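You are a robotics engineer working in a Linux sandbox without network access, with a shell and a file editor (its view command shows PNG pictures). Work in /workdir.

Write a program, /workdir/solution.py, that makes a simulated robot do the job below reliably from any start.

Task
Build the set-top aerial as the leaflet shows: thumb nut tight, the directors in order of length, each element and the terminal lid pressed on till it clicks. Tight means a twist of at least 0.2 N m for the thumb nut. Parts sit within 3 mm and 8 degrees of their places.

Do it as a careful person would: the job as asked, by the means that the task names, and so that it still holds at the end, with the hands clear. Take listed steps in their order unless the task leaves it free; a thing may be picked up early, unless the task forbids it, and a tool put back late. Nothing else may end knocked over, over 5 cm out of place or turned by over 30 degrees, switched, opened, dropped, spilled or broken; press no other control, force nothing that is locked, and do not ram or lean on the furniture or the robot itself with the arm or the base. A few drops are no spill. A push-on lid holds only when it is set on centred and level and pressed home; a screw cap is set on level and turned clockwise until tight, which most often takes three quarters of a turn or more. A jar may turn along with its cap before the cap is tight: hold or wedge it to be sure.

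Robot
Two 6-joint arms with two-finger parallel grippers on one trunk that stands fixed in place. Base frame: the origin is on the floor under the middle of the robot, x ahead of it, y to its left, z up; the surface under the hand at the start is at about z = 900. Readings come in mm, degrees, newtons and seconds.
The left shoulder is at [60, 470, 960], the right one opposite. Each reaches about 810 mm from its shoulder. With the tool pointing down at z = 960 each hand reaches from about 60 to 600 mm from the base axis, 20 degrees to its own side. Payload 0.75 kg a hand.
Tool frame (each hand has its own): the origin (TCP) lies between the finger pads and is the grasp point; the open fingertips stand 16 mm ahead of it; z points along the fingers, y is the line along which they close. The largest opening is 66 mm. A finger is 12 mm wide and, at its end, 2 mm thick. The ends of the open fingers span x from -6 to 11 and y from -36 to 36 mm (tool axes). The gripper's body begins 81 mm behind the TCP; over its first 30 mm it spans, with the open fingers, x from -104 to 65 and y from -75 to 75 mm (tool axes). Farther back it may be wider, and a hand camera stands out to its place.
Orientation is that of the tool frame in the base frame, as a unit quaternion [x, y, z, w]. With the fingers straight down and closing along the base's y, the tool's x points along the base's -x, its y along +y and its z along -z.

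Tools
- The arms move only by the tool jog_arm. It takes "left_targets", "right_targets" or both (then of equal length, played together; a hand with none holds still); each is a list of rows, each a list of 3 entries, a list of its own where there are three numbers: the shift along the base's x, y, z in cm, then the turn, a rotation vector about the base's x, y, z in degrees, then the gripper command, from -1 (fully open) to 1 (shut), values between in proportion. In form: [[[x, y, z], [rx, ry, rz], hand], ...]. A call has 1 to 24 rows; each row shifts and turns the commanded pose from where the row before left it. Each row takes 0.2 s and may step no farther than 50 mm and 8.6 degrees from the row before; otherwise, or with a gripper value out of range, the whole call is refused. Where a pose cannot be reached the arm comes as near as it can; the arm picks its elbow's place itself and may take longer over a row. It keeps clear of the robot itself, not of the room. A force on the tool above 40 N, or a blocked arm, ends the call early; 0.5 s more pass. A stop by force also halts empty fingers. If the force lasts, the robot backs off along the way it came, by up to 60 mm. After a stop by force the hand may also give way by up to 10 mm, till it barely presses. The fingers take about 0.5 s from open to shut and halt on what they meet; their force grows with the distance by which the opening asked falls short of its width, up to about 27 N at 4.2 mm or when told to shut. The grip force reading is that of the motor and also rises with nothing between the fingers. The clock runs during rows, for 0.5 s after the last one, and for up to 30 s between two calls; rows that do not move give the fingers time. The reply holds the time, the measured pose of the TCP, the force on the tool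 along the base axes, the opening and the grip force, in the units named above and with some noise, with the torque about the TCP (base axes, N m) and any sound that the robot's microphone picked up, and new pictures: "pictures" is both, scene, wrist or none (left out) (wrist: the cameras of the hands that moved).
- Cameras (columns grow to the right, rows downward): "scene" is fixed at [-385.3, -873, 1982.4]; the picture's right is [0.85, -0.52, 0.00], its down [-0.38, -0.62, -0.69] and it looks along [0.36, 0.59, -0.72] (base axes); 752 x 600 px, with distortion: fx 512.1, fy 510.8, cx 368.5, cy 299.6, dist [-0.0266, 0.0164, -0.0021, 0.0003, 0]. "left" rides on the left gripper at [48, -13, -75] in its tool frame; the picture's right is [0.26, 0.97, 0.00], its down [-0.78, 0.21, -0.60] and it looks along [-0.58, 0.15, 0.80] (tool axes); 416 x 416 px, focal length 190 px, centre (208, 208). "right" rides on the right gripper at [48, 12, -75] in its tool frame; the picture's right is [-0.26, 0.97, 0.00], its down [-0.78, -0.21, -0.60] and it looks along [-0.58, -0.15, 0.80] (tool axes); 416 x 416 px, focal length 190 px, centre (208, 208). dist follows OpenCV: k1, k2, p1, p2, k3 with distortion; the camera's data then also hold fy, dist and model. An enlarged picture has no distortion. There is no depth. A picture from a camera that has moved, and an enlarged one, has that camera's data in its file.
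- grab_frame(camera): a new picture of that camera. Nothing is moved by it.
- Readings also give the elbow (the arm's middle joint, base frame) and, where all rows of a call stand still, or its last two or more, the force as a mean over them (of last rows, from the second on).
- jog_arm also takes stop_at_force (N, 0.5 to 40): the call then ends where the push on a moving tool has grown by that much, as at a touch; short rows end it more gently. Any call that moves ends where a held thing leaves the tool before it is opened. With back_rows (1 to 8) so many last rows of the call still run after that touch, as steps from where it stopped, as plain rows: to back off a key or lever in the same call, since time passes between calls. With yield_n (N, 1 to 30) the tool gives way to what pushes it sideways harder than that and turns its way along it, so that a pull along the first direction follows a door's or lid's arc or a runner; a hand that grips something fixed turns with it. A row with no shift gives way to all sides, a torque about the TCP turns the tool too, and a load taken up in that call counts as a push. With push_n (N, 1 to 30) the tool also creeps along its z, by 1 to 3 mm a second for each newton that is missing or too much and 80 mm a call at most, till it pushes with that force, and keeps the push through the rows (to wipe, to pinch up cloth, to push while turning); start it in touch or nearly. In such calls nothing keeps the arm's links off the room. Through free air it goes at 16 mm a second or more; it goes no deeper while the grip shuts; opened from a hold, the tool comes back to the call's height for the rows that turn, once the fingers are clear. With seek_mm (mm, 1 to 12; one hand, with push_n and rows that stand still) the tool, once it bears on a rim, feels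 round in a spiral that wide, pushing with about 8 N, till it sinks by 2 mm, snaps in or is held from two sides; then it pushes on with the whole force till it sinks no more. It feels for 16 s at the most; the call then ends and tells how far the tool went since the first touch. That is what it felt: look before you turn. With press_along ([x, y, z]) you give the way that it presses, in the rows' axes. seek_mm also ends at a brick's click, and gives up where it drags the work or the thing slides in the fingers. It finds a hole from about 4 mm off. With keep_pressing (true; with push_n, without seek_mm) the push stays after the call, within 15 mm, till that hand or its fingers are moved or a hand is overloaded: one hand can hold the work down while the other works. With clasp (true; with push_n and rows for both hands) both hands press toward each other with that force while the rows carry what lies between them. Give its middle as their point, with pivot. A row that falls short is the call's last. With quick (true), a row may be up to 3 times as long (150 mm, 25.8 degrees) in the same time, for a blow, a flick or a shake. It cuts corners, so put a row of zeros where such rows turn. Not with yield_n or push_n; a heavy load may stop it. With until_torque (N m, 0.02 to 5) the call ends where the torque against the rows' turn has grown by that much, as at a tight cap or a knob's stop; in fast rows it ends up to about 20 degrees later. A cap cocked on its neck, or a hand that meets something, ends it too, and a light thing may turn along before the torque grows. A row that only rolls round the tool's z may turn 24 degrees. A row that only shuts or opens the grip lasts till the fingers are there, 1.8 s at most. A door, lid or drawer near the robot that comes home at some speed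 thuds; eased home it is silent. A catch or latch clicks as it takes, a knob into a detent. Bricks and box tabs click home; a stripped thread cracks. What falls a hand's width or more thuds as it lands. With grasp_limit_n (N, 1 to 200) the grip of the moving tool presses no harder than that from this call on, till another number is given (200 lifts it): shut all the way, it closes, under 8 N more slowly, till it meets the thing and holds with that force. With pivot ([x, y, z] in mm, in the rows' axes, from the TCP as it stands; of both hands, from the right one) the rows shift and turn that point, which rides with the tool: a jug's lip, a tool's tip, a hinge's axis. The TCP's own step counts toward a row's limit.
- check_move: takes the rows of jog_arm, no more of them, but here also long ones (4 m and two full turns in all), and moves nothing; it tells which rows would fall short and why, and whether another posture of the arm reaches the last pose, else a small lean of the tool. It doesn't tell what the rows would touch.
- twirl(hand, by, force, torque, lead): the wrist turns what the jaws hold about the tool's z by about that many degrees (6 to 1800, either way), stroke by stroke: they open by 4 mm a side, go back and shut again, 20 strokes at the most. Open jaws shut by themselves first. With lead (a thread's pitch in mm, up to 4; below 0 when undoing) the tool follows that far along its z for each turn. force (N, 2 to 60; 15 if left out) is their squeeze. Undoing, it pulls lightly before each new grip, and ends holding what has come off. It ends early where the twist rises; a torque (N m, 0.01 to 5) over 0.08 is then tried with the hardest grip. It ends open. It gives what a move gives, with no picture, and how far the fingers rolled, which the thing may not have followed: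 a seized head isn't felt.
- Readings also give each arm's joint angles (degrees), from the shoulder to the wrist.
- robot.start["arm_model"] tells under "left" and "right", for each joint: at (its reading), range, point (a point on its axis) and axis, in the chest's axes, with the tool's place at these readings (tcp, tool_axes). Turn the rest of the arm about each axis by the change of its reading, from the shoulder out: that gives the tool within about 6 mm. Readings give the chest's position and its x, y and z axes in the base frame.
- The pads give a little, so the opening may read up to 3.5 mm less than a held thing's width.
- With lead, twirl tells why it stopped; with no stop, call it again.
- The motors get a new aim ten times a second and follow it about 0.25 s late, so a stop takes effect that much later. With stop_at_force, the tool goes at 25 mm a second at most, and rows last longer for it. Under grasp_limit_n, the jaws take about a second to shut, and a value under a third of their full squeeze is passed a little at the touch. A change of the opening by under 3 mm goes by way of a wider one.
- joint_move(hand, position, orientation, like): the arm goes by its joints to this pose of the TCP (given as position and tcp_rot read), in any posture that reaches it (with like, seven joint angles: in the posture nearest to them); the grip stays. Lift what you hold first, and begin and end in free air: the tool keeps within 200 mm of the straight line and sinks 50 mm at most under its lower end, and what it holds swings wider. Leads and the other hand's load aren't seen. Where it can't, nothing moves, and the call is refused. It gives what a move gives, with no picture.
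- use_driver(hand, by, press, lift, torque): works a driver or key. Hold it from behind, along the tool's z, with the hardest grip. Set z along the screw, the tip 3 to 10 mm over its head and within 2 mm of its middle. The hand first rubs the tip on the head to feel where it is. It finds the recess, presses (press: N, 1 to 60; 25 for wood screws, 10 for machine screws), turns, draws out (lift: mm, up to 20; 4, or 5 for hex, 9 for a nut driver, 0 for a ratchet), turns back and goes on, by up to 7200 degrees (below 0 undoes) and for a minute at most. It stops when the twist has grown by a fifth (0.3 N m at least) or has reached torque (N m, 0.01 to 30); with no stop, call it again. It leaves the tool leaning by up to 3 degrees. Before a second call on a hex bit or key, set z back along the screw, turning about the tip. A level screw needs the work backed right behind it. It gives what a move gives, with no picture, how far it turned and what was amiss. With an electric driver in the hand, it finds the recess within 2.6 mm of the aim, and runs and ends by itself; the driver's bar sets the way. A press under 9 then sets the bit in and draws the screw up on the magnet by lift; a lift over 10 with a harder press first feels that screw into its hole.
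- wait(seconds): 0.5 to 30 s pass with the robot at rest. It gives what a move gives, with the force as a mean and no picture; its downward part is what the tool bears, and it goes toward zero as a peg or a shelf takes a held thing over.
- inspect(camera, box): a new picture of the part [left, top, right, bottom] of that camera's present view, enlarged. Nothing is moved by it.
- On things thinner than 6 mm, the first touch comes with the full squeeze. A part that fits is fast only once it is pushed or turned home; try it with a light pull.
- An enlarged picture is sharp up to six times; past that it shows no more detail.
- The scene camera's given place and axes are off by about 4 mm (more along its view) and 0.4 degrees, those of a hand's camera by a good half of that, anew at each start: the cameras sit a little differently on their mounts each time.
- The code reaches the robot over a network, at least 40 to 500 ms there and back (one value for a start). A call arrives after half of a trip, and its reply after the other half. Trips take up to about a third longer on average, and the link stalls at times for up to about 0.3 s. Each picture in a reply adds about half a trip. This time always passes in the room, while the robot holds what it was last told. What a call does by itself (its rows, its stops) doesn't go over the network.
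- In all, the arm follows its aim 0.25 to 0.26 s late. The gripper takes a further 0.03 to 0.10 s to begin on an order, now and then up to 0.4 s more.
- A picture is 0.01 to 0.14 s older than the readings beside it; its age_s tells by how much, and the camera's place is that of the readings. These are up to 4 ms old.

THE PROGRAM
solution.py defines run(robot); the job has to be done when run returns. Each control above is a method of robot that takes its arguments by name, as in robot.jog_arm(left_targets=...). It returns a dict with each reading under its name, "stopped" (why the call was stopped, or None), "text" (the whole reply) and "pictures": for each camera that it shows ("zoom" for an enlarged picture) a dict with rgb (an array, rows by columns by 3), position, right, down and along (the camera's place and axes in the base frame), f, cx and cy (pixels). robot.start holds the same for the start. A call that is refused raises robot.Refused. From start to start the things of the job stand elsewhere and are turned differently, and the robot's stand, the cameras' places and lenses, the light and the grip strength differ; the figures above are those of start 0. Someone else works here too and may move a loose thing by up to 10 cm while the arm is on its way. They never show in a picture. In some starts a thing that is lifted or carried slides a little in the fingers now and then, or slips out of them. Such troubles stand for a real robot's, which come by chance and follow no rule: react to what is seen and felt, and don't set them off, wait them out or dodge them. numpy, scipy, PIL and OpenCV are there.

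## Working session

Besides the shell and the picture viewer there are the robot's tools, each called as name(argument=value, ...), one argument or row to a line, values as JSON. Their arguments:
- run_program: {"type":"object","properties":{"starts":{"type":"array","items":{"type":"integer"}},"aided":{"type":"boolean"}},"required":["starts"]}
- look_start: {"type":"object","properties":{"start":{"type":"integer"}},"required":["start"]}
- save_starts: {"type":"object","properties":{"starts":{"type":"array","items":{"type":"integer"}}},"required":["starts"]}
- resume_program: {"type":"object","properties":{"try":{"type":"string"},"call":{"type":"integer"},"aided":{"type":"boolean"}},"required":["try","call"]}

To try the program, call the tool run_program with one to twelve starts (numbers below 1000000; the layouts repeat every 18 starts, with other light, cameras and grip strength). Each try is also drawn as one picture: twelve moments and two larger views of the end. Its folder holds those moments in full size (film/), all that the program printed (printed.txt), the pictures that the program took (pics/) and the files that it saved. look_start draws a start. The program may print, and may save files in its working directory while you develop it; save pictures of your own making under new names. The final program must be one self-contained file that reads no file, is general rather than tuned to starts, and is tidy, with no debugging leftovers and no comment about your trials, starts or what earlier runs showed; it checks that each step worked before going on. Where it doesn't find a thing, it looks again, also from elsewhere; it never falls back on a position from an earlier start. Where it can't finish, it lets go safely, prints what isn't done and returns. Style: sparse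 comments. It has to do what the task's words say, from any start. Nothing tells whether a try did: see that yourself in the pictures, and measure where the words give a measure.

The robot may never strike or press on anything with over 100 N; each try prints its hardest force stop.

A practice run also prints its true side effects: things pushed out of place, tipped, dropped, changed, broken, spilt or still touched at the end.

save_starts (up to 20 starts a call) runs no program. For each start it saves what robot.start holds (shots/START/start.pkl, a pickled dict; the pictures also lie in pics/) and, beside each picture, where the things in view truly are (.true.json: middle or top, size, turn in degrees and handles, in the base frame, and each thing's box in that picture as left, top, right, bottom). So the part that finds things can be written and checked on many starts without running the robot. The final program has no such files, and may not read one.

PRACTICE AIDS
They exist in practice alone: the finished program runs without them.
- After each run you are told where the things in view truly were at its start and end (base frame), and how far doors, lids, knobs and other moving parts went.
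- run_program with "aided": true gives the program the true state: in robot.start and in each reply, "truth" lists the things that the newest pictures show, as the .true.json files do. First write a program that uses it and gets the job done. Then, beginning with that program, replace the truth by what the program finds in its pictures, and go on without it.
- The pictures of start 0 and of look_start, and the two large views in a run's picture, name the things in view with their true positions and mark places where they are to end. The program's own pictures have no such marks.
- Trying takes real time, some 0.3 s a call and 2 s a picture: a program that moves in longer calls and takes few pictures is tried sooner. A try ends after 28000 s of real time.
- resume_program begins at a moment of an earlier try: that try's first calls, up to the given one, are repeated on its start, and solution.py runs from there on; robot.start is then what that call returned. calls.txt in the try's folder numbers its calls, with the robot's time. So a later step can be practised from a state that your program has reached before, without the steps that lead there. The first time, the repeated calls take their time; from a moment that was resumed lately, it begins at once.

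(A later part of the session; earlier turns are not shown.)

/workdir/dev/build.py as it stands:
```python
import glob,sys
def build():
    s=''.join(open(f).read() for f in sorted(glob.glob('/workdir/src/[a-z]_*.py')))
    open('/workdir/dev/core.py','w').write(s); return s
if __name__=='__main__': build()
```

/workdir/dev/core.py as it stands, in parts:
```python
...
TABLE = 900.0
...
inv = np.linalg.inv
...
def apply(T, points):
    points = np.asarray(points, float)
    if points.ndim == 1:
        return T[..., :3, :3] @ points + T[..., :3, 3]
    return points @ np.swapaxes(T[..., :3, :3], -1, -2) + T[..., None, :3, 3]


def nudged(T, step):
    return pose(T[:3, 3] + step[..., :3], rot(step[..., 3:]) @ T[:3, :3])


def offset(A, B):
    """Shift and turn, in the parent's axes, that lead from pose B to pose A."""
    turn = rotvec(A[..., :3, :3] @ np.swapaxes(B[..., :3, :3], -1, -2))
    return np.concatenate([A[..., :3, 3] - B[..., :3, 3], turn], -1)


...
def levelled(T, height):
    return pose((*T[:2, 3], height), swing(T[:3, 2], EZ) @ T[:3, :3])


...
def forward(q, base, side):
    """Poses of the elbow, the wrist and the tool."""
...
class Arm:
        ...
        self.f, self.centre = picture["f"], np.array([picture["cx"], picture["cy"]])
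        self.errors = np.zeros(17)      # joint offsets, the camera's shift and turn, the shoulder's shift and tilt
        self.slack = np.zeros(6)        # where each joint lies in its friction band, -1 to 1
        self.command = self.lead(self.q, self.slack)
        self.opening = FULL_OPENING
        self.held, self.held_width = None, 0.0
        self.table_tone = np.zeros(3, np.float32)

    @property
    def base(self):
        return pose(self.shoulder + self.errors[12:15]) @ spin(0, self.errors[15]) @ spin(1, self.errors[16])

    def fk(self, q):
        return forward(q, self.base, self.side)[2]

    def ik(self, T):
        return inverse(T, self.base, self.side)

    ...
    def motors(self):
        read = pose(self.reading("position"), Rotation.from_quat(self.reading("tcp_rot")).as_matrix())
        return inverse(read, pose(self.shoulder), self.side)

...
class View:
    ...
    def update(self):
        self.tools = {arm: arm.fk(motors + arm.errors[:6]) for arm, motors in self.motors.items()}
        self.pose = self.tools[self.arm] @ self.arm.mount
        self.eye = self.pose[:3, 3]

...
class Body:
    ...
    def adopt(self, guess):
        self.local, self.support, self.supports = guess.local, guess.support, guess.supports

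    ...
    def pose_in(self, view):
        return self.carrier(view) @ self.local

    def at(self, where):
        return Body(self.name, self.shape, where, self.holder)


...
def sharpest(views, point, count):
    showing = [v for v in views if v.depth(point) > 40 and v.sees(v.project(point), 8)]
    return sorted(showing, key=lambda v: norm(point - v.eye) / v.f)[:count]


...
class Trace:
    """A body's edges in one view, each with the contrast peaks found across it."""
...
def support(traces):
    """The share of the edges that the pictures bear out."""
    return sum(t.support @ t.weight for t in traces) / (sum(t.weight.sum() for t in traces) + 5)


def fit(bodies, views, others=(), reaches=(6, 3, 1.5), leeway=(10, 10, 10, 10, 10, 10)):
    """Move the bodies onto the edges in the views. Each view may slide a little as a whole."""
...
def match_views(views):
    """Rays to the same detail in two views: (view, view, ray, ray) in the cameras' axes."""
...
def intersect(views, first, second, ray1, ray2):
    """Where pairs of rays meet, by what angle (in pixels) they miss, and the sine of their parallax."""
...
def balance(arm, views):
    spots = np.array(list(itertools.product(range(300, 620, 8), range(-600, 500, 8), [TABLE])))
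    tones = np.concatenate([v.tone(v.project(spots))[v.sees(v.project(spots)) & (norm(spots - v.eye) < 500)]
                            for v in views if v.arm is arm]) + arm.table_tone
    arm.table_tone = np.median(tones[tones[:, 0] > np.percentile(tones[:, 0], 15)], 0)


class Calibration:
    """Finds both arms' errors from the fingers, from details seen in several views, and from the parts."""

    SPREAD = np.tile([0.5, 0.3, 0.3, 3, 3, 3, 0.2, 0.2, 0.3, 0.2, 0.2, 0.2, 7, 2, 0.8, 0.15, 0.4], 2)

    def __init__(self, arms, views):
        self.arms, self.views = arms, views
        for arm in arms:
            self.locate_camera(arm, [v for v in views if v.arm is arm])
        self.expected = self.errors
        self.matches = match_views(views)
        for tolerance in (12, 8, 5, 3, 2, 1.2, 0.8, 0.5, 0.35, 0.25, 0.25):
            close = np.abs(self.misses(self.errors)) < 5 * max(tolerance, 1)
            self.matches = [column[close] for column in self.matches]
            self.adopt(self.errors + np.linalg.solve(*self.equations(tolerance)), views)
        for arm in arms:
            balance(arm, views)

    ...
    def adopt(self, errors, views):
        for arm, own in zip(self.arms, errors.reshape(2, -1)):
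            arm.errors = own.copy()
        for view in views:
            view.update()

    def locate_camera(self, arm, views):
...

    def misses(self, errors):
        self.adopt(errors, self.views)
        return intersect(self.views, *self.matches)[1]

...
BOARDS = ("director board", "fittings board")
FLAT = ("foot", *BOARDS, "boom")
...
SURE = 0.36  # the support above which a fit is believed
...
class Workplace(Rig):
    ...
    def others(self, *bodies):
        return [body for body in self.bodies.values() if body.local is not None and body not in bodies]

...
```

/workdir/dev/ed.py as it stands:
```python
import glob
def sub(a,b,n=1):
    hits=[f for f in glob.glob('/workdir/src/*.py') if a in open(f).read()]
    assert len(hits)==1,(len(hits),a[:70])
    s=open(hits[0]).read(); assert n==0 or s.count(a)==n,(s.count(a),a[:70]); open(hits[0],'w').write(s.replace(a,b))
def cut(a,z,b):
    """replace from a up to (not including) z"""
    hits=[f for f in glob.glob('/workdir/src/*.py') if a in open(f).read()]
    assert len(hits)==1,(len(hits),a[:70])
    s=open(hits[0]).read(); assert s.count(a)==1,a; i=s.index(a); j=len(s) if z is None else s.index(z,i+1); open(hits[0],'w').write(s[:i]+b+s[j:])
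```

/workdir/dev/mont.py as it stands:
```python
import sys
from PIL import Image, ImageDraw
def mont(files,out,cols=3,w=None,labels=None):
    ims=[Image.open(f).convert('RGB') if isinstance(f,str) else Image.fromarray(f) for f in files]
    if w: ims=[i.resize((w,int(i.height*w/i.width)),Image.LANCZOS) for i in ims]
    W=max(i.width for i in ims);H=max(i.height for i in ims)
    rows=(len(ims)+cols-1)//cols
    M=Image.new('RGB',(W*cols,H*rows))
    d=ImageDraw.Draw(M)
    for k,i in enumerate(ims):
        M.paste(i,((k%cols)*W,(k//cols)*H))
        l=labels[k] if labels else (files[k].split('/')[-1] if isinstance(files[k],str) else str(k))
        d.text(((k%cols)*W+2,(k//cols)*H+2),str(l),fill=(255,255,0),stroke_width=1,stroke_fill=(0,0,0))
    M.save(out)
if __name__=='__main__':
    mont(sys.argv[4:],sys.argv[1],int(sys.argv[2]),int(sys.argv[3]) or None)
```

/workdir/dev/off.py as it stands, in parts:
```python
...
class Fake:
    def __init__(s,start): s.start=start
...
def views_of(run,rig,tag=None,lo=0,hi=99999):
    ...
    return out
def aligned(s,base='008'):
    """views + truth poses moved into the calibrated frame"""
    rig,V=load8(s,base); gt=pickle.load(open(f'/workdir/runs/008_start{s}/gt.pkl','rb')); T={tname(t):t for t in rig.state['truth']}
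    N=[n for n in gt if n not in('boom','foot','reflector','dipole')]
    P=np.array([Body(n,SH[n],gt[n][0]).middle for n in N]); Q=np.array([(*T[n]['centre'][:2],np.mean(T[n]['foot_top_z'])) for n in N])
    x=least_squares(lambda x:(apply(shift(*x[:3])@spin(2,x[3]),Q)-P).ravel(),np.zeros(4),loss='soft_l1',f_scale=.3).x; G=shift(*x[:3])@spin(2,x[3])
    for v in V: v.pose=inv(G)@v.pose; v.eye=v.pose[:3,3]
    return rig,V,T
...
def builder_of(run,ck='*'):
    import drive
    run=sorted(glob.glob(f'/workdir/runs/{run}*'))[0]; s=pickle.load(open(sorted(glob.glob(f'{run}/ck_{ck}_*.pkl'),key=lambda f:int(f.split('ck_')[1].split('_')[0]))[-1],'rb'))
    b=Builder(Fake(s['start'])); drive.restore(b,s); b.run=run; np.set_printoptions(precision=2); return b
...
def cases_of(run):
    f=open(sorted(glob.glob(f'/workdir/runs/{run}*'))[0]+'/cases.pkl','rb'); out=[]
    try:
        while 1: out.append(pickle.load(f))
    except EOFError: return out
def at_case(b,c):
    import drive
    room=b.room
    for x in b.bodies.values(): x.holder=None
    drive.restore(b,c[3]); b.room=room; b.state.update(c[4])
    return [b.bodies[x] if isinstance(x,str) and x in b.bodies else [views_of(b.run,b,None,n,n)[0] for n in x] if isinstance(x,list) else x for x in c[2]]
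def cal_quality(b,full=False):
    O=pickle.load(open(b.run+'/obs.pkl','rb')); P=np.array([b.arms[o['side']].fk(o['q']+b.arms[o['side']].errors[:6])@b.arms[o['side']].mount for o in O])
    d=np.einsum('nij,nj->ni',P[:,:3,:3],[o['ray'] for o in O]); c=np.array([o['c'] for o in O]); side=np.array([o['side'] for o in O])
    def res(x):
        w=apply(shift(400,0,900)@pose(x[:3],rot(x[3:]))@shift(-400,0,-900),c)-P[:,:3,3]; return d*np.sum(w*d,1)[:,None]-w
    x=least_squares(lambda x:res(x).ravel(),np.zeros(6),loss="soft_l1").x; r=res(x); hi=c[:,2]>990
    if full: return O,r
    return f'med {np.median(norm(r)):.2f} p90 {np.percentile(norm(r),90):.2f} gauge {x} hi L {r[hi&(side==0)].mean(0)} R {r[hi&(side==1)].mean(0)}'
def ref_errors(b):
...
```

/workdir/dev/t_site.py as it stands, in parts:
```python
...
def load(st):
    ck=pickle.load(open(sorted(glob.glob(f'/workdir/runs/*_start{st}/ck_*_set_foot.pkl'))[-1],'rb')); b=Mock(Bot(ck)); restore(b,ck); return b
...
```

```bash
cd /workdir/dev; python - <<'E'
from ed import *
cut("    def __init__(self, arms, views):\n        self.arms, self.views = arms, views","    @property\n    def errors",'''    def __init__(self, arms, views):
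        self.arms = arms
        for arm in arms:
            self.locate_camera(arm, [v for v in views if v.arm is arm])
        self.expected, self.certainty = self.errors, np.diag(self.SPREAD ** -2)
        self.align(views)
        for arm in arms:
            balance(arm, views)

''')
cut("    def misses(self, errors):",None,'''    def varied(self, measure, views):
        """A measure's values as each error in turn is changed by a small step."""
        errors, values = self.errors, []
        for step in self.STEP * np.eye(len(errors)):
            self.adopt(errors + step, views)
            values.append(measure())
        self.adopt(errors, views)
        return np.array(values)

    def remember(self, H, g):
        """Adds normal equations, set up about the present errors, to what is known."""
        self.expected = self.errors + np.linalg.solve(self.certainty + H, self.certainty @ (self.expected - self.errors) + g)
        self.certainty = self.certainty + H

    def align(self, views):
        def misses():
            return intersect(views, *matches)[1]

        matches = match_views(views)
        for tolerance in (12, 8, 5, 3, 2, 1.2, 0.8, 0.5, 0.5):
            close = np.abs(misses()) < 5 * max(tolerance, 1)
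            matches = [column[close] for column in matches]
            _, pair, counts = np.unique(matches[0] * len(views) + matches[1], return_inverse=True, return_counts=True)
            miss, change = misses(), (self.varied(misses, views) - misses()) / self.STEP
            weight = 1 / (1 + (miss / tolerance) ** 2) ** 2 / tolerance ** 2 / (1 + counts[pair] / self.K)
            H, g = (change * weight) @ change.T, -change @ (weight * miss)
            step = np.linalg.solve(self.certainty + H, self.certainty @ (self.expected - self.errors) + g)
            self.adopt(self.errors + step, views)
        self.expected, self.certainty = self.errors, self.certainty + H

    def refine(self, bodies, views, others=(), reaches=(3, 2, 1.5), grounded=()):
        """Adjusts the errors and the bodies together. The grounded ones lie flat on the table."""
        def sightings():
            return np.array([inv(trace.view.pose) @ trace.body.pose_in(trace.view) for _, trace in traces])

        n = len(self.SPREAD)
        for reach in reaches:
            traces = [(i, Trace(body, view, [*bodies, *others], reach, 150)) for i, body in enumerate(bodies)
                      for view in sharpest(views, body.middle, 9) if len(views) > 9] or [
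                          (i, Trace(body, view, [*bodies, *others], reach)) for i, body in enumerate(bodies) for view in views]
            places = np.array([trace.body.local for _, trace in traces])
            moved = places @ inv(sightings()) @ self.varied(sightings, views)
            motions = offset(moved.reshape(-1, 4, 4), np.tile(places, (n, 1, 1))).reshape(n, -1, 6) / self.STEP
            for share in (0.5, 0.35, 0.25):
                H, g = np.eye(n + 6 * len(bodies)) * 0.01, np.zeros(n + 6 * len(bodies))
                H[:n, :n], g[:n] = self.certainty, self.certainty @ (self.expected - self.errors)
                for body in grounded:
                    k = n + 6 * bodies.index(body) + np.arange(2, 5)
                    H[k, k] += self.G
                    g[k] += self.G * offset(levelled(body.local, TABLE), body.local)[2:5]
                for (i, trace), motion in zip(traces, motions.transpose(1, 2, 0)):
                    if len(trace.points) > 10:
                        gap, weight, change = trace.errors(np.zeros(2), reach * share)
                        weight /= max(1, weight.sum() * self.W ** 2)
                        change = np.c_[change[:, :6] @ motion, change[:, :6]]
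                        k = np.r_[:n, n + 6 * i:n + 6 * i + 6]
                        H[np.ix_(k, k)] += change.T @ (change * weight[:, None])
                        g[k] += change.T @ (gap * weight)
                step = np.linalg.solve(H, g)
                self.adopt(self.errors + step[:n], views)
                for body, move in zip(bodies, step[n:].reshape(-1, 6)):
                    body.local = nudged(body.local, move)
        self.expected, self.certainty = self.errors, inv(inv(H)[:n, :n])
''')
sub("    def __init__(self, arms, views):\n        self.arms = arms","    STEP,K,G,W = 0.01,5,10,.15\n\n    def __init__(self, arms, views):\n        self.arms = arms")
cut("    def remember(","    def align","")
E
cat > t_cal.py <<'E'
from off import *
cv2.setNumThreads(1)
for s in sys.argv[1:]:
  for K,W in((5,.15),(1,.15),(.3,.15)):
    Calibration.K,Calibration.W=K,W
    b=builder_of(f'024_start{s}',ck='[45]?'); N=[x for x in b.others() if x.support>SURE or x.name in FLAT]
    if K==5: print(s,'old',cal_quality(b))
    for a in b.arms: a.errors=np.zeros(17)
    V=[v for v in views_of(b.run,b,None,0,60) if v.f<191][:26]
    c=Calibration(b.arms,V); print(' ',K,'sift',cal_quality(b))
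    for x in N: fit([x],sharpest(V,x.middle,9),b.others(x),(8,4,2))
    c.refine(N,V,(),(5,3,2),[b.bodies[n] for n in ('foot',*BOARDS)]); print('    ref ',cal_quality(b))
E
export OMP_NUM_THREADS=1 OPENBLAS_NUM_THREADS=1; python t_cal.py 0 1 > ../tmp/o1 & (sleep 1; python t_cal.py 4 7); wait; cat ../tmp/o1
```

```text
4 old med 0.69 p90 1.67 gauge [-5.63  0.78  1.85  0.09 -0.05  0.24] hi L [-0.3   0.13  0.02] R [0.72 0.26 0.45]
  5 sift med 1.20 p90 2.71 gauge [-5.37  0.94 -0.48  0.17  0.06  0.15] hi L [-0.02  0.57 -1.46] R [0.71 0.51 0.7 ]
    ref  med 0.73 p90 1.77 gauge [-5.08  0.65  0.77  0.07 -0.31  0.22] hi L [-0.23  0.18 -0.22] R [0.67 0.19 0.49]
  1 sift med 2.26 p90 7.93 gauge [-2.59  0.87 -2.28 -0.19 -0.03  0.05] hi L [ 0.01  1.54 -4.56] R [0.87 0.09 0.91]
    ref  med 1.46 p90 3.61 gauge [-3.36  0.84 -1.13 -0.08 -0.77  0.22] hi L [-0.74  0.61 -1.4 ] R [1.85 0.11 1.57]
  0.3 sift med 4.06 p90 14.19 gauge [ 0.26  0.51  0.13 -0.15  0.06 -0.02] hi L [ 1.52  0.8  -3.72] R [-0.35  0.49 -0.  ]
    ref  med 4.70 p90 13.38 gauge [ 1.13 -0.31 -1.15 -0.32  0.05 -0.18] hi L [ 2.33  0.86 -4.22] R [-0.88  0.78 -0.04]
7 old med 1.37 p90 2.84 gauge [ 0.91  0.9   1.93  0.02 -0.75  0.45] hi L [-0.62 -0.87  1.09] R [ 0.88  0.33 -0.2 ]
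  5 sift med 3.70 p90 6.69 gauge [ 1.25 -0.48  1.87 -0.28 -1.59  0.5 ] hi L [-2.83 -1.15  0.18] R [6.14 0.47 0.55]
    ref  med 2.63 p90 6.03 gauge [ 2.71  0.32  0.86 -0.03 -1.34  0.46] hi L [-2.26 -0.94  0.04] R [5.35 0.31 0.71]
  1 sift med 5.48 p90 9.75 gauge [-3.26 -4.26  0.26 -0.78 -1.97  0.41] hi L [-3.31 -1.66  0.36] R [5.56 0.34 0.02]
    ref  med 3.59 p90 7.27 gauge [-1.07 -2.52  1.43 -0.36 -1.72  0.28] hi L [-1.94 -1.26  0.39] R [ 4.76  0.07 -0.02]
  0.3 sift med 6.82 p90 12.02 gauge [-2.87 -6.21 -3.8  -1.57 -1.47  0.12] hi L [-2.49 -2.89  1.42] R [ 3.31 -1.46 -0.81]
    ref  med 4.62 p90 11.69 gauge [-2.65 -5.36 -1.91 -1.04 -0.67 -0.04] hi L [-0.78 -1.72  0.86] R [ 1.85 -0.72 -0.71]
0 old med 0.65 p90 1.21 gauge [ 1.06 -1.34  1.52 -0.09 -0.18 -0.21] hi L [-0.01  0.21  0.  ] R [ 0.07 -0.23  0.01]
  5 sift med 0.69 p90 1.57 gauge [ 0.79 -1.28  0.58 -0.17 -0.2  -0.18] hi L [0.19 0.1  0.45] R [-0.15 -0.09 -0.2 ]
    ref  med 0.70 p90 1.31 gauge [ 1.22 -1.22  0.46 -0.12 -0.22 -0.18] hi L [0.28 0.15 0.28] R [-0.18 -0.22 -0.12]
  1 sift med 1.00 p90 1.95 gauge [ 0.86 -0.4   0.62 -0.09 -0.2  -0.18] hi L [0.66 0.19 0.34] R [-0.48  0.09 -0.18]
    ref  med 0.67 p90 1.26 gauge [ 1.47 -1.17  0.43 -0.11 -0.21 -0.19] hi L [0.25 0.14 0.23] R [-0.14 -0.17 -0.09]
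  0.3 sift med 1.82 p90 3.05 gauge [ 1.47  0.58  0.02 -0.01 -0.1  -0.22] hi L [1.31 0.29 0.54] R [-1.01  0.09 -0.32]
    ref  med 1.11 p90 1.73 gauge [ 1.14 -0.8   0.42 -0.09 -0.33 -0.16] hi L [0.95 0.37 0.26] R [-0.68 -0.39 -0.16]
1 old med 0.61 p90 1.39 gauge [-1.83 -1.18  0.4  -0.09  0.28 -0.22] hi L [0.04 0.01 0.19] R [-0.76  0.15 -0.25]
  5 sift med 1.04 p90 2.34 gauge [-2.3  -0.73  1.34 -0.09  0.5  -0.21] hi L [ 0.05 -0.13  0.24] R [-0.84  0.23 -0.51]
    ref  med 0.59 p90 1.41 gauge [-1.67 -1.23  0.36 -0.05  0.11 -0.23] hi L [-0.05  0.03  0.21] R [-0.34  0.07 -0.23]
  1 sift med 1.54 p90 3.32 gauge [-2.85 -0.72  2.01 -0.13  0.57 -0.18] hi L [-0.08 -0.13  0.38] R [-0.69 -0.02 -0.88]
    ref  med 0.64 p90 1.51 gauge [-1.77 -1.3   0.44 -0.09  0.15 -0.23] hi L [-0.07  0.04  0.26] R [-0.42 -0.04 -0.34]
  0.3 sift med 2.05 p90 5.06 gauge [-3.35 -0.88  2.7  -0.15  0.54 -0.15] hi L [-0.11 -0.2   0.26] R [-0.45  0.28 -0.99]
    ref  med 0.71 p90 1.62 gauge [-2.07 -1.3   0.92 -0.11  0.15 -0.2 ] hi L [-0.1   0.01  0.31] R [-0.39 -0.1  -0.46]
```

```bash
cd /workdir/dev; python - <<'E'
from ed import *
sub("(12, 8, 5, 3, 2, 1.2, 0.8, 0.5, 0.5):","(12, 8, 5, 3, 2, 1.2, 0.8, 0.8, 0.6, 0.6):")
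sub("** 2 / tolerance ** 2 / (1 + counts[pair] / self.K)","** 2 / (0.5 * tolerance) / (1 + counts[pair] / self.K)")
sub("    def refine(self,",'''    def reconcile(self, bodies, views):
        """Shifts the arms so that both see the bodies in the same places."""
        gaps = [np.zeros(3)]
        for body in bodies:
            twins = [body.at(body.local) for _ in self.arms]
            for twin, arm in zip(twins, self.arms):
                fit([twin], sharpest([v for v in views if v.arm is arm], body.middle, 6), [b for b in bodies if b is not body], (9, 5, 3, 2))
            if all(twin.support > 0.35 and len(twin.supports) > 2 for twin in twins):
                gaps.append(twins[0].middle - twins[1].middle)
                print(body.name,gaps[-1],twins[0].support.round(2),twins[1].support.round(2))
        errors = self.errors.reshape(2, -1)
        errors[:, 12:15] += np.outer((-0.5, 0.5), np.median(gaps, 0))
        self.adopt(errors, views)

    def refine(self,''')
E
cat > t_cal.py <<'E'
from off import *
cv2.setNumThreads(1)
for s in sys.argv[1:]:
  for K,W in((20,.15),(3,.15)):
    Calibration.K,Calibration.W=K,W
    b=builder_of(f'024_start{s}',ck='[45]?'); N=[x for x in b.others() if x.support>SURE or x.name in FLAT]
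    for a in b.arms: a.errors=np.zeros(17)
    V=[v for v in views_of(b.run,b,None,0,60) if v.f<191][:26]
    c=Calibration(b.arms,V); print(s,K,'sift',cal_quality(b))
    if s!='7' or K!=3: core.print=lambda *a:0
    else: core.print=print
    c.reconcile(N,V); print('    rec ',cal_quality(b))
    for x in N: fit([x],sharpest(V,x.middle,9),b.others(x),(8,4,2))
    c.refine(N,V,(),(5,3,2),[b.bodies[n] for n in ('foot',*BOARDS)]); print('    ref ',cal_quality(b))
E
export OMP_NUM_THREADS=1 OPENBLAS_NUM_THREADS=1; python t_cal.py 0 1 > ../tmp/o1 & (sleep 1; python t_cal.py 4 7); wait; cat ../tmp/o1
```

```text
4 20 sift med 1.02 p90 2.44 gauge [-5.71  0.84  0.4   0.2   0.02  0.18] hi L [-0.04  0.35 -0.84] R [0.64 0.62 0.57]
    rec  med 0.82 p90 1.64 gauge [-5.54  0.34 -0.15  0.21 -0.08  0.15] hi L [-0.36  0.19 -0.03] R [ 0.78 -0.08  0.31]
    ref  med 0.66 p90 1.48 gauge [-5.16  0.81  0.92  0.11 -0.34  0.24] hi L [-0.29  0.21 -0.26] R [0.79 0.21 0.59]
4 3 sift med 1.15 p90 2.62 gauge [-5.56  0.81 -0.09  0.18  0.07  0.15] hi L [ 0.02  0.51 -1.3 ] R [0.63 0.51 0.62]
    rec  med 1.00 p90 1.85 gauge [-5.38  0.17 -0.58  0.21 -0.15  0.14] hi L [-0.42  0.29 -0.23] R [ 0.98 -0.27  0.42]
    ref  med 0.73 p90 1.77 gauge [-5.06  0.59  0.92  0.08 -0.32  0.23] hi L [-0.22  0.16 -0.19] R [0.64 0.26 0.47]
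7 20 sift med 2.92 p90 4.98 gauge [ 2.18  1.09  2.86  0.03 -1.19  0.42] hi L [-1.88 -0.91 -0.23] R [4.42 0.84 0.86]
    rec  med 1.09 p90 2.04 gauge [ 2.09  0.71  1.58  0.06 -0.29  0.11] hi L [-0.49 -0.5  -0.  ] R [1.05 0.53 0.28]
    ref  med 1.02 p90 2.36 gauge [ 2.03  1.75  0.22  0.11 -0.69  0.33] hi L [-1.17 -0.33 -0.41] R [2.11 0.4  0.51]
7 3 sift med 3.69 p90 7.66 gauge [ 1.1  -0.91  2.24 -0.26 -1.59  0.52] hi L [-2.95 -1.17  0.42] R [6.66 0.36 0.34]
nut [ 0.5  -8.69 -3.36] 0.37 0.68
dipole [-6.45 -6.19 -2.75] 0.37 0.69
director board [-5.9  -1.11  0.84] 0.52 0.39
fittings board [-4.37 -9.52 -2.22] 0.49 0.58
red [-10.24  -0.71   6.44] 0.56 0.46
orange [-10.22  -1.01   7.97] 0.6 0.38
green [-10.93   0.29   8.42] 0.48 0.44
blue [-8.55 -0.41  5.95] 0.41 0.49
purple [-10.49  -0.59   6.74] 0.57 0.43
white [-4.9  -2.8  -6.02] 0.48 0.4
    rec  med 2.19 p90 3.76 gauge [ 1.04 -0.95  1.13 -0.26 -0.57  0.13] hi L [-1.2  -0.87  0.51] R [ 2.56  0.44 -0.  ]
    ref  med 1.20 p90 2.02 gauge [ 2.1   0.91  0.35  0.02 -0.46  0.23] hi L [-0.94 -0.6   0.05] R [1.51 0.38 0.28]
0 20 sift med 0.70 p90 1.50 gauge [ 0.9  -1.66  0.35 -0.22 -0.17 -0.19] hi L [0.18 0.06 0.54] R [-0.14 -0.14 -0.24]
    rec  med 0.73 p90 1.39 gauge [ 0.93 -0.92  0.4  -0.21 -0.27 -0.16] hi L [ 0.12  0.35 -0.37] R [-0.06 -0.19  0.23]
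    ref  med 0.69 p90 1.34 gauge [ 1.15 -1.43  0.4  -0.14 -0.22 -0.19] hi L [0.27 0.11 0.35] R [-0.17 -0.19 -0.15]
0 3 sift med 0.74 p90 1.57 gauge [ 0.87 -1.26  0.73 -0.18 -0.18 -0.18] hi L [0.21 0.06 0.47] R [-0.17 -0.01 -0.22]
    rec  med 0.82 p90 1.51 gauge [ 0.95 -0.55  0.5  -0.18 -0.28 -0.15] hi L [ 0.07  0.41 -0.37] R [-0.   -0.22  0.24]
    ref  med 0.69 p90 1.29 gauge [ 1.23 -1.28  0.45 -0.12 -0.21 -0.19] hi L [0.28 0.15 0.29] R [-0.17 -0.22 -0.12]
1 20 sift med 0.77 p90 1.58 gauge [-1.7  -0.94  0.48 -0.04  0.35 -0.21] hi L [ 0.05 -0.09  0.21] R [-0.59  0.26 -0.27]
    rec  med 0.58 p90 1.44 gauge [-1.45 -1.06 -0.32 -0.1   0.25 -0.22] hi L [0.06 0.03 0.1 ] R [-0.43  0.22 -0.05]
    ref  med 0.53 p90 1.34 gauge [-1.33 -1.17  0.28 -0.01  0.02 -0.22] hi L [-0.01  0.03  0.14] R [-0.24  0.19 -0.09]
1 3 sift med 1.02 p90 2.44 gauge [-2.3  -0.8   1.32 -0.11  0.54 -0.21] hi L [ 0.   -0.12  0.34] R [-0.84  0.1  -0.63]
    rec  med 0.77 p90 1.86 gauge [-1.91 -0.84  0.09 -0.19  0.36 -0.22] hi L [-0.04  0.05  0.23] R [-0.42 -0.03 -0.29]
    ref  med 0.59 p90 1.43 gauge [-1.56 -1.26  0.32 -0.05  0.12 -0.23] hi L [-0.04  0.04  0.21] R [-0.4   0.07 -0.23]
```

```bash
cd /workdir/dev; cat > t.py <<'E'
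from off import *
np.set_printoptions(precision=2)
def torques(arm,q):
    def h(q):
        e,w,t=forward(q,np.eye(4),arm.side); return apply(t,(-10,0,-120.))[...,2]
    return np.stack([(h(q+.01*d)-h(q))/np.radians(.01)/1000 for d in np.eye(6)],-1)
for s in (0,1,4,7):
    b=builder_of(f'024_start{s}',ck='[45]?'); O=pickle.load(open(b.run+'/obs.pkl','rb')); ref=ref_errors(b)
    V=[v for v in views_of(b.run,b,None,0,60) if v.f<191][:26]
    for a,e in zip(b.arms,ref.reshape(2,-1)): a.errors=e.copy()
    for v in V: v.update()
    M=match_views(V); ok=abs(intersect(V,*M)[1])<1.5; M=[c[ok] for c in M]
    D=[]
    for side,arm in enumerate(b.arms):
        o=[x for x in O if x['side']==side]; q=np.array([x['q'] for x in o]); D.append((arm,q,torques(arm,q),np.array([x['ray'] for x in o]),np.array([x['c'] for x in o])))
    TV=[torques(v.arm,v.motors[v.arm]) for v in V]
    e1=ref.reshape(2,-1).copy(); e1[:,:6]=e1[:,9:]=0
    def res(x,split=False):
        g=x[34:].reshape(2,-1) if len(x)>34 else np.zeros((2,6)); out=[]
        for (arm,q,tq,ray,c),e,gg in zip(D,x[:34].reshape(2,-1),g):
            arm.errors=e; P=arm.fk(q+e[:6]+tq*gg)@arm.mount; d=np.einsum('nij,nj->ni',P[:,:3,:3],ray); w=c-P[:,:3,3]; out.append(2.5*(w-d*np.sum(w*d,1)[:,None]).ravel())
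        for v,t in zip(V,TV): a=v.arm; v.pose=a.fk(v.motors[a]+a.errors[:6]+t*g[int(a.side<0)])@a.mount
        m=intersect(V,*M)[1]/.25
        if split: return [np.sum(np.sqrt(1+r**2)-1).round() for r in (*out,m)]
        return np.r_[np.concatenate(out),m,(x[:34]-e1.ravel())/Calibration.SPREAD,x[34:]/5]
    x=least_squares(res,ref,loss='soft_l1',max_nfev=15).x; print(s,res(x,1),x.reshape(2,-1)[:,12:].ravel())
    x=least_squares(res,np.r_[x,np.zeros(12)],loss='soft_l1',max_nfev=15).x; print(s,res(x,1),x[:34].reshape(2,-1)[:,12:].ravel(),'\n',x[34:],(x[:34]-e1.ravel()).reshape(2,-1)[:,6:9].ravel())
E
time python t.py
```

```text
0 [np.float64(88.0), np.float64(107.0), np.float64(1940.0)] [-5.73 -0.19  0.78  0.15  0.32  4.57  0.26  0.05  0.07  0.14]
0 [np.float64(83.0), np.float64(111.0), np.float64(1928.0)] [-5.48 -0.12  1.07  0.17  0.29  4.48  0.29  0.08  0.1   0.12] 
 [-0.   -0.02  0.98 -0.79 -1.13 -1.9   0.   -0.07 -0.4  -0.34 -0.25 -6.73] [ 0.02 -0.15  0.11  0.24 -0.12  0.33]
1 [np.float64(53.0), np.float64(39.0), np.float64(1529.0)] [-1.79 -0.07  0.01  0.05 -0.32  4.53 -1.09  0.47  0.03  0.25]
1 [np.float64(50.0), np.float64(36.0), np.float64(1519.0)] [-1.72 -0.23  0.13  0.07 -0.36  4.89 -1.2  -0.12  0.08  0.22] 
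 [ -0.    -0.08   0.73  -0.3   -0.89  -0.31  -0.    -0.2   -0.59   0.22   1.82 -10.06] [ 0.02  0.08  0.11 -0.08  0.06 -0.04]
4 [np.float64(136.0), np.float64(35.0), np.float64(1613.0)] [12.34  1.13 -0.72 -0.16  0.11 -1.67  0.16  0.44  0.02 -0.24]
4 [np.float64(138.0), np.float64(36.0), np.float64(1588.0)] [12.25  1.13  0.09 -0.11  0.02 -1.44  0.12  0.01  0.09 -0.33] 
 [ 0.    0.1   0.31 -1.77 -1.29 20.96  0.   -0.23 -0.12 -0.62  0.09 -1.32] [ 0.08 -0.04  0.48  0.09  0.03  0.06]
7 [np.float64(54.0), np.float64(78.0), np.float64(1618.0)] [  9.4    3.11   0.42  -0.08   0.18 -11.18  -2.73   0.26  -0.07   0.72]
7 [np.float64(52.0), np.float64(78.0), np.float64(1589.0)] [ 10.11   3.05   0.45  -0.2    0.18 -11.08  -2.77   0.34  -0.13   0.74] 
 [ 0.   -0.59  0.5  -1.4  -0.51 14.42  0.    0.15  0.1   0.13  0.74 -4.56] [ 0.39  0.4  -0.16  0.21 -0.03  0.04]
real	0m25.576s
user	0m30.338s
sys	0m0.387s
```

```bash
cd /workdir/dev; python - <<'E'
from ed import *
cut("        for tolerance in (12, 8, 5, 3, 2, 1.2, 0.8, 0.8","    def reconcile",'''        for tolerance in (12, 8, 5, 3, 2, 1.5, 1, 1, 0.7, 0.7, 0.5, 0.5):
            close = np.abs(misses()) < 5 * max(tolerance, 1)
            matches = [column[close] for column in matches]
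            miss, change = misses(), (self.varied(misses, views) - misses()) / self.STEP
            weight = self.K / (1 + (miss / tolerance) ** 2) ** 2 / tolerance ** 2
            H, g = (change * weight) @ change.T, -change @ (weight * miss)
            step = np.linalg.solve(self.certainty + H, self.certainty @ (self.expected - self.errors) + g)
            self.adopt(self.errors + step, views)
        self.expected, self.certainty = self.errors, self.certainty + H / self.K / 2

''')
sub("                print(body.name,gaps[-1],twins[0].support.round(2),twins[1].support.round(2))\n","")
sub("7, 2, 0.8, 0.15, 0.4]","8, 2.5, 0.6, 0.12, 0.45]")
E
sed -i 's/((20,.15),(3,.15))/((1,.15),(4,.15))/' t_cal.py
export OMP_NUM_THREADS=1 OPENBLAS_NUM_THREADS=1; python t_cal.py 0 1 > ../tmp/o1 & (sleep 1; python t_cal.py 4 7); wait; cat ../tmp/o1
```

```text
4 1 sift med 1.14 p90 2.65 gauge [-5.92  0.8   0.89  0.21 -0.11  0.18] hi L [-0.12  0.31 -0.64] R [0.68 0.75 0.57]
    rec  med 0.82 p90 1.55 gauge [-5.7   0.4   0.2   0.19 -0.17  0.15] hi L [-0.44  0.25 -0.11] R [0.86 0.07 0.43]
    ref  med 0.68 p90 1.50 gauge [-5.31  0.58  1.    0.11 -0.35  0.2 ] hi L [-0.29  0.17 -0.13] R [0.7  0.22 0.5 ]
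4 4 sift med 1.00 p90 2.14 gauge [-5.98  0.86  0.88  0.22 -0.08  0.17] hi L [-0.17  0.23 -0.43] R [0.67 0.52 0.52]
    rec  med 0.73 p90 1.65 gauge [-5.8   0.51  0.3   0.22 -0.09  0.13] hi L [-0.38  0.12  0.15] R [ 0.63 -0.06  0.25]
    ref  med 0.70 p90 1.48 gauge [-5.31  0.72  0.97  0.12 -0.35  0.2 ] hi L [-0.34  0.15 -0.07] R [0.72 0.08 0.5 ]
7 1 sift med 1.74 p90 3.34 gauge [ 1.08  1.55  4.24  0.07 -0.65  0.24] hi L [-0.8  -0.77  0.04] R [1.2  0.89 0.41]
    rec  med 0.92 p90 1.94 gauge [ 1.26  0.79  2.88  0.07 -0.55  0.21] hi L [-0.59 -0.42  0.41] R [ 0.94  0.21 -0.01]
    ref  med 0.77 p90 1.53 gauge [ 1.43  0.73  0.31  0.04 -0.32  0.18] hi L [-0.52 -0.24  0.11] R [0.83 0.16 0.1 ]
7 4 sift med 1.33 p90 3.13 gauge [ 1.16  2.44  4.11  0.32 -0.61  0.2 ] hi L [-0.78 -0.3  -0.7 ] R [1.21 0.68 0.57]
    rec  med 0.95 p90 1.87 gauge [ 1.36  1.12  3.06  0.32 -0.57  0.2 ] hi L [-0.81 -0.33  0.22] R [1.25 0.21 0.1 ]
    ref  med 0.84 p90 1.76 gauge [ 1.68  0.91  0.17  0.14 -0.41  0.13] hi L [-0.7  -0.05 -0.42] R [1.21 0.27 0.36]
0 1 sift med 0.62 p90 1.33 gauge [ 1.02 -1.5   0.45 -0.17 -0.19 -0.16] hi L [0.1  0.04 0.36] R [-0.08 -0.05 -0.17]
    rec  med 0.72 p90 1.37 gauge [ 1.06 -0.88  0.35 -0.17 -0.27 -0.14] hi L [ 0.12  0.33 -0.36] R [-0.06 -0.19  0.22]
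    ref  med 0.58 p90 1.17 gauge [ 1.16 -1.2   0.37 -0.12 -0.21 -0.15] hi L [0.13 0.09 0.23] R [-0.07 -0.13 -0.1 ]
0 4 sift med 0.74 p90 1.52 gauge [ 1.01 -1.69  0.08 -0.22 -0.21 -0.16] hi L [0.23 0.1  0.49] R [-0.18 -0.23 -0.21]
    rec  med 0.77 p90 1.38 gauge [ 1.02 -1.04  0.24 -0.2  -0.28 -0.13] hi L [ 0.19  0.32 -0.32] R [-0.13 -0.22  0.2 ]
    ref  med 0.65 p90 1.38 gauge [ 1.05 -1.3   0.31 -0.13 -0.22 -0.15] hi L [0.23 0.1  0.3 ] R [-0.16 -0.19 -0.12]
1 1 sift med 0.74 p90 1.25 gauge [-1.2  -0.83 -0.16  0.03  0.24 -0.2 ] hi L [ 0.18 -0.09 -0.02] R [-0.52  0.48  0.02]
    rec  med 0.68 p90 1.26 gauge [-1.09 -1.05 -0.64 -0.01  0.17 -0.21] hi L [ 0.13 -0.    0.  ] R [-0.37  0.37  0.08]
    ref  med 0.58 p90 1.27 gauge [-1.05 -1.02  0.15  0.03 -0.07 -0.22] hi L [0.05 0.03 0.01] R [-0.16  0.33  0.07]
1 4 sift med 0.75 p90 1.28 gauge [-1.13 -0.78 -0.27  0.04  0.24 -0.21] hi L [ 0.23 -0.09 -0.08] R [-0.6   0.52  0.08]
    rec  med 0.72 p90 1.29 gauge [-1.03 -1.03 -0.75  0.    0.17 -0.21] hi L [ 0.17 -0.   -0.04] R [-0.45  0.39  0.12]
    ref  med 0.61 p90 1.26 gauge [-1.   -0.99  0.16  0.04 -0.09 -0.22] hi L [ 0.06  0.04 -0.01] R [-0.17  0.33  0.09]
```

```bash
cd /workdir/dev; cat > t_cal.py <<'E'
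from off import *
cv2.setNumThreads(1)
for s in sys.argv[1:]:
    Calibration.K=1
    b=builder_of(f'024_start{s}',ck='[45]?'); N=[x for x in b.others() if x.support>SURE or x.name in FLAT]
    for a in b.arms: a.errors=np.zeros(17)
    V=[v for v in views_of(b.run,b,None,0,60) if v.f<191][:26]
    c=Calibration(b.arms,V); c.reconcile(N,V)
    for x in N: fit([x],sharpest(V,x.middle,9),b.others(x),(8,4,2))
    c.refine(N,V,(),(5,3,2),[b.bodies[n] for n in ('foot',*BOARDS)]); print(s,'ref ',cal_quality(b)); k=0; t=0
    for case in cases_of(f'024_start{s}'):
        if case[1] not in('examine','feel'): continue
        E=c.errors; body,V=at_case(b,case); c.adopt(E,[])
        if case[1]=='examine': V=views_of(b.run,b,None,case[0]+1,case[0]+8)[:2]
        for v in V: v.update()
        if len(V)<2: continue
        fit([body],V,b.others(body),(6,3,1.5))
        if body.support>.42:
            t-=time.process_time(); c.refine([body],V,b.others(body),(2.5,1.5)); k+=1; t+=time.process_time()
            if k in(3,6,10,20,30,45): print('  ',k,case[0],cal_quality(b),round(t/k,2))
    pickle.dump(c.errors,open(b.run+'/newcal.pkl','wb'))
E
export OMP_NUM_THREADS=1 OPENBLAS_NUM_THREADS=1; python t_cal.py 0 1 > ../tmp/o1 & (sleep 1; python t_cal.py 4 7); wait; cat ../tmp/o1
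```

```text
4 ref  med 0.68 p90 1.50 gauge [-5.31  0.58  1.    0.11 -0.35  0.2 ] hi L [-0.29  0.17 -0.13] R [0.7  0.22 0.5 ]
   3 52 med 0.68 p90 1.53 gauge [-5.31  0.62  0.99  0.1  -0.33  0.2 ] hi L [-0.3   0.17 -0.14] R [0.68 0.2  0.51] 0.04
   6 110 med 0.68 p90 1.51 gauge [-5.27  0.62  0.93  0.1  -0.29  0.2 ] hi L [-0.22  0.16 -0.17] R [0.6  0.21 0.45] 0.04
   10 147 med 0.65 p90 1.55 gauge [-5.22  0.63  0.89  0.09 -0.24  0.2 ] hi L [-0.12  0.15 -0.21] R [0.47 0.26 0.41] 0.04
   20 397 med 0.64 p90 1.53 gauge [-5.26  0.61  0.99  0.08 -0.25  0.21] hi L [-0.12  0.11 -0.08] R [0.4  0.24 0.34] 0.04
   30 554 med 0.62 p90 1.53 gauge [-5.26  0.63  0.97  0.08 -0.23  0.21] hi L [-0.12  0.11 -0.07] R [0.39 0.21 0.33] 0.04
7 ref  med 0.77 p90 1.53 gauge [ 1.43  0.73  0.31  0.04 -0.32  0.18] hi L [-0.52 -0.24  0.11] R [0.83 0.16 0.1 ]
   3 52 med 0.76 p90 1.52 gauge [ 1.45  0.72  0.28  0.03 -0.29  0.18] hi L [-0.47 -0.25  0.11] R [0.78 0.19 0.11] 0.04
   6 116 med 0.74 p90 1.43 gauge [ 1.42  0.76  0.27  0.04 -0.29  0.18] hi L [-0.42 -0.23  0.08] R [0.71 0.19 0.1 ] 0.04
   10 179 med 0.74 p90 1.42 gauge [ 1.41  0.73  0.27  0.04 -0.27  0.18] hi L [-0.39 -0.25  0.11] R [0.67 0.17 0.08] 0.04
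   20 312 med 0.74 p90 1.44 gauge [ 1.41  0.74  0.3   0.04 -0.27  0.18] hi L [-0.4  -0.24  0.13] R [0.68 0.16 0.07] 0.04
   30 707 med 0.74 p90 1.42 gauge [ 1.4   0.73  0.27  0.03 -0.26  0.18] hi L [-0.37 -0.24  0.14] R [0.65 0.15 0.06] 0.04
   45 928 med 0.73 p90 1.42 gauge [ 1.4   0.73  0.24  0.03 -0.26  0.18] hi L [-0.36 -0.24  0.13] R [0.64 0.15 0.06] 0.04
0 ref  med 0.58 p90 1.17 gauge [ 1.16 -1.2   0.37 -0.12 -0.21 -0.15] hi L [0.13 0.09 0.23] R [-0.07 -0.13 -0.1 ]
   3 51 med 0.61 p90 1.14 gauge [ 1.17 -1.16  0.4  -0.1  -0.22 -0.15] hi L [0.2  0.11 0.19] R [-0.12 -0.13 -0.07] 0.04
   6 97 med 0.62 p90 1.19 gauge [ 1.19 -1.16  0.39 -0.1  -0.23 -0.15] hi L [0.25 0.11 0.17] R [-0.15 -0.13 -0.06] 0.04
   10 147 med 0.63 p90 1.21 gauge [ 1.21 -1.16  0.4  -0.1  -0.23 -0.15] hi L [0.3  0.11 0.17] R [-0.18 -0.13 -0.06] 0.04
   20 412 med 0.62 p90 1.19 gauge [ 1.2  -1.16  0.44 -0.11 -0.22 -0.16] hi L [0.27 0.11 0.24] R [-0.16 -0.17 -0.1 ] 0.04
   30 539 med 0.63 p90 1.17 gauge [ 1.22 -1.14  0.43 -0.11 -0.21 -0.16] hi L [0.25 0.11 0.23] R [-0.14 -0.16 -0.1 ] 0.04
   45 707 med 0.60 p90 1.14 gauge [ 1.27 -1.13  0.37 -0.11 -0.21 -0.17] hi L [0.17 0.07 0.19] R [-0.07 -0.1  -0.06] 0.04
1 ref  med 0.58 p90 1.27 gauge [-1.05 -1.02  0.15  0.03 -0.07 -0.22] hi L [0.05 0.03 0.01] R [-0.16  0.33  0.07]
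   3 83 med 0.49 p90 1.26 gauge [-1.12 -1.05  0.22  0.02 -0.07 -0.22] hi L [0.01 0.04 0.04] R [-0.07  0.27  0.03] 0.04
   6 146 med 0.51 p90 1.26 gauge [-1.1  -1.03  0.22  0.03 -0.07 -0.22] hi L [0.03 0.03 0.03] R [-0.1   0.29  0.03] 0.04
   10 191 med 0.50 p90 1.22 gauge [-1.1  -1.02  0.19  0.03 -0.1  -0.22] hi L [0.01 0.04 0.01] R [0.02 0.29 0.07] 0.04
   20 275 med 0.45 p90 1.17 gauge [-1.15 -1.01  0.3   0.02 -0.1  -0.23] hi L [-0.04  0.04  0.04] R [0.1  0.22 0.01] 0.04
   30 520 med 0.47 p90 1.18 gauge [-1.19 -1.02  0.37  0.01 -0.1  -0.23] hi L [-0.06  0.04  0.07] R [ 0.13  0.18 -0.03] 0.04
   45 681 med 0.46 p90 1.18 gauge [-1.22 -1.02  0.39  0.02 -0.13 -0.23] hi L [-0.08  0.04  0.08] R [ 0.18  0.18 -0.02] 0.04
```

```bash
cd /workdir/dev; sed -i "s/print(s,'ref ',cal_quality(b)); k=0/P0=np.diag(c.SPREAD**-2); c.certainty=P0+(c.certainty-P0)*.1; k=0/; s/if k in(3,6,10,20,30,45)/if k in(6,12,30,45)/" t_cal.py
export OMP_NUM_THREADS=1 OPENBLAS_NUM_THREADS=1; python t_cal.py 0 1 > ../tmp/o1 & (sleep 1; python t_cal.py 4 7); wait; cat ../tmp/o1
```

```text
   6 110 med 0.67 p90 1.51 gauge [-5.1   0.5   0.81  0.08 -0.23  0.18] hi L [-0.18  0.16 -0.16] R [0.51 0.14 0.42] 0.04
   12 168 med 0.61 p90 1.60 gauge [-5.08  0.41  1.    0.05 -0.18  0.18] hi L [-0.09  0.08  0.04] R [0.31 0.17 0.29] 0.04
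   30 541 med 0.59 p90 1.54 gauge [-5.15  0.4   1.07  0.02 -0.17  0.18] hi L [-0.08  0.04  0.14] R [0.22 0.16 0.19] 0.04
   6 116 med 0.65 p90 1.33 gauge [ 1.51  0.77  0.12  0.03 -0.18  0.16] hi L [-0.17 -0.19  0.01] R [0.42 0.23 0.11] 0.04
   12 198 med 0.68 p90 1.44 gauge [ 1.47  0.78  0.24  0.05 -0.23  0.16] hi L [-0.28 -0.24  0.04] R [0.56 0.2  0.1 ] 0.04
   30 677 med 0.74 p90 1.47 gauge [ 1.48  0.67 -0.05  0.01 -0.17  0.13] hi L [-0.12 -0.26  0.12] R [0.37 0.18 0.04] 0.04
   45 903 med 0.70 p90 1.40 gauge [ 1.47  0.65 -0.09 -0.   -0.17  0.14] hi L [-0.12 -0.26  0.12] R [0.38 0.18 0.04] 0.04
   6 97 med 0.68 p90 1.28 gauge [ 1.39 -1.08  0.39 -0.07 -0.27 -0.16] hi L [0.36 0.11 0.01] R [-0.22 -0.1   0.03] 0.04
   12 166 med 0.68 p90 1.18 gauge [ 1.39 -1.12  0.63 -0.1  -0.24 -0.18] hi L [0.34 0.11 0.27] R [-0.2  -0.16 -0.12] 0.04
   30 530 med 0.67 p90 1.18 gauge [ 1.39 -1.05  0.64 -0.08 -0.23 -0.17] hi L [0.25 0.09 0.28] R [-0.12 -0.19 -0.14] 0.04
   45 696 med 0.70 p90 1.24 gauge [ 1.52 -1.03  0.55 -0.08 -0.24 -0.2 ] hi L [0.12 0.01 0.23] R [ 0.   -0.1  -0.09] 0.04
   6 146 med 0.48 p90 1.27 gauge [-1.29 -1.03  0.42  0.01 -0.03 -0.22] hi L [-0.01  0.01  0.07] R [-0.08  0.23 -0.05] 0.04
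   12 211 med 0.51 p90 1.15 gauge [-1.29 -0.98  0.35  0.03 -0.14 -0.23] hi L [-0.08  0.02  0.05] R [0.26 0.25 0.03] 0.04
   30 520 med 0.60 p90 1.15 gauge [-1.39 -0.95  0.57  0.02 -0.12 -0.24] hi L [-0.14  0.03  0.12] R [ 0.31  0.11 -0.08] 0.04
   45 681 med 0.56 p90 1.14 gauge [-1.34 -0.94  0.48  0.05 -0.19 -0.24] hi L [-0.14  0.02  0.13] R [ 0.39  0.15 -0.02] 0.04
```

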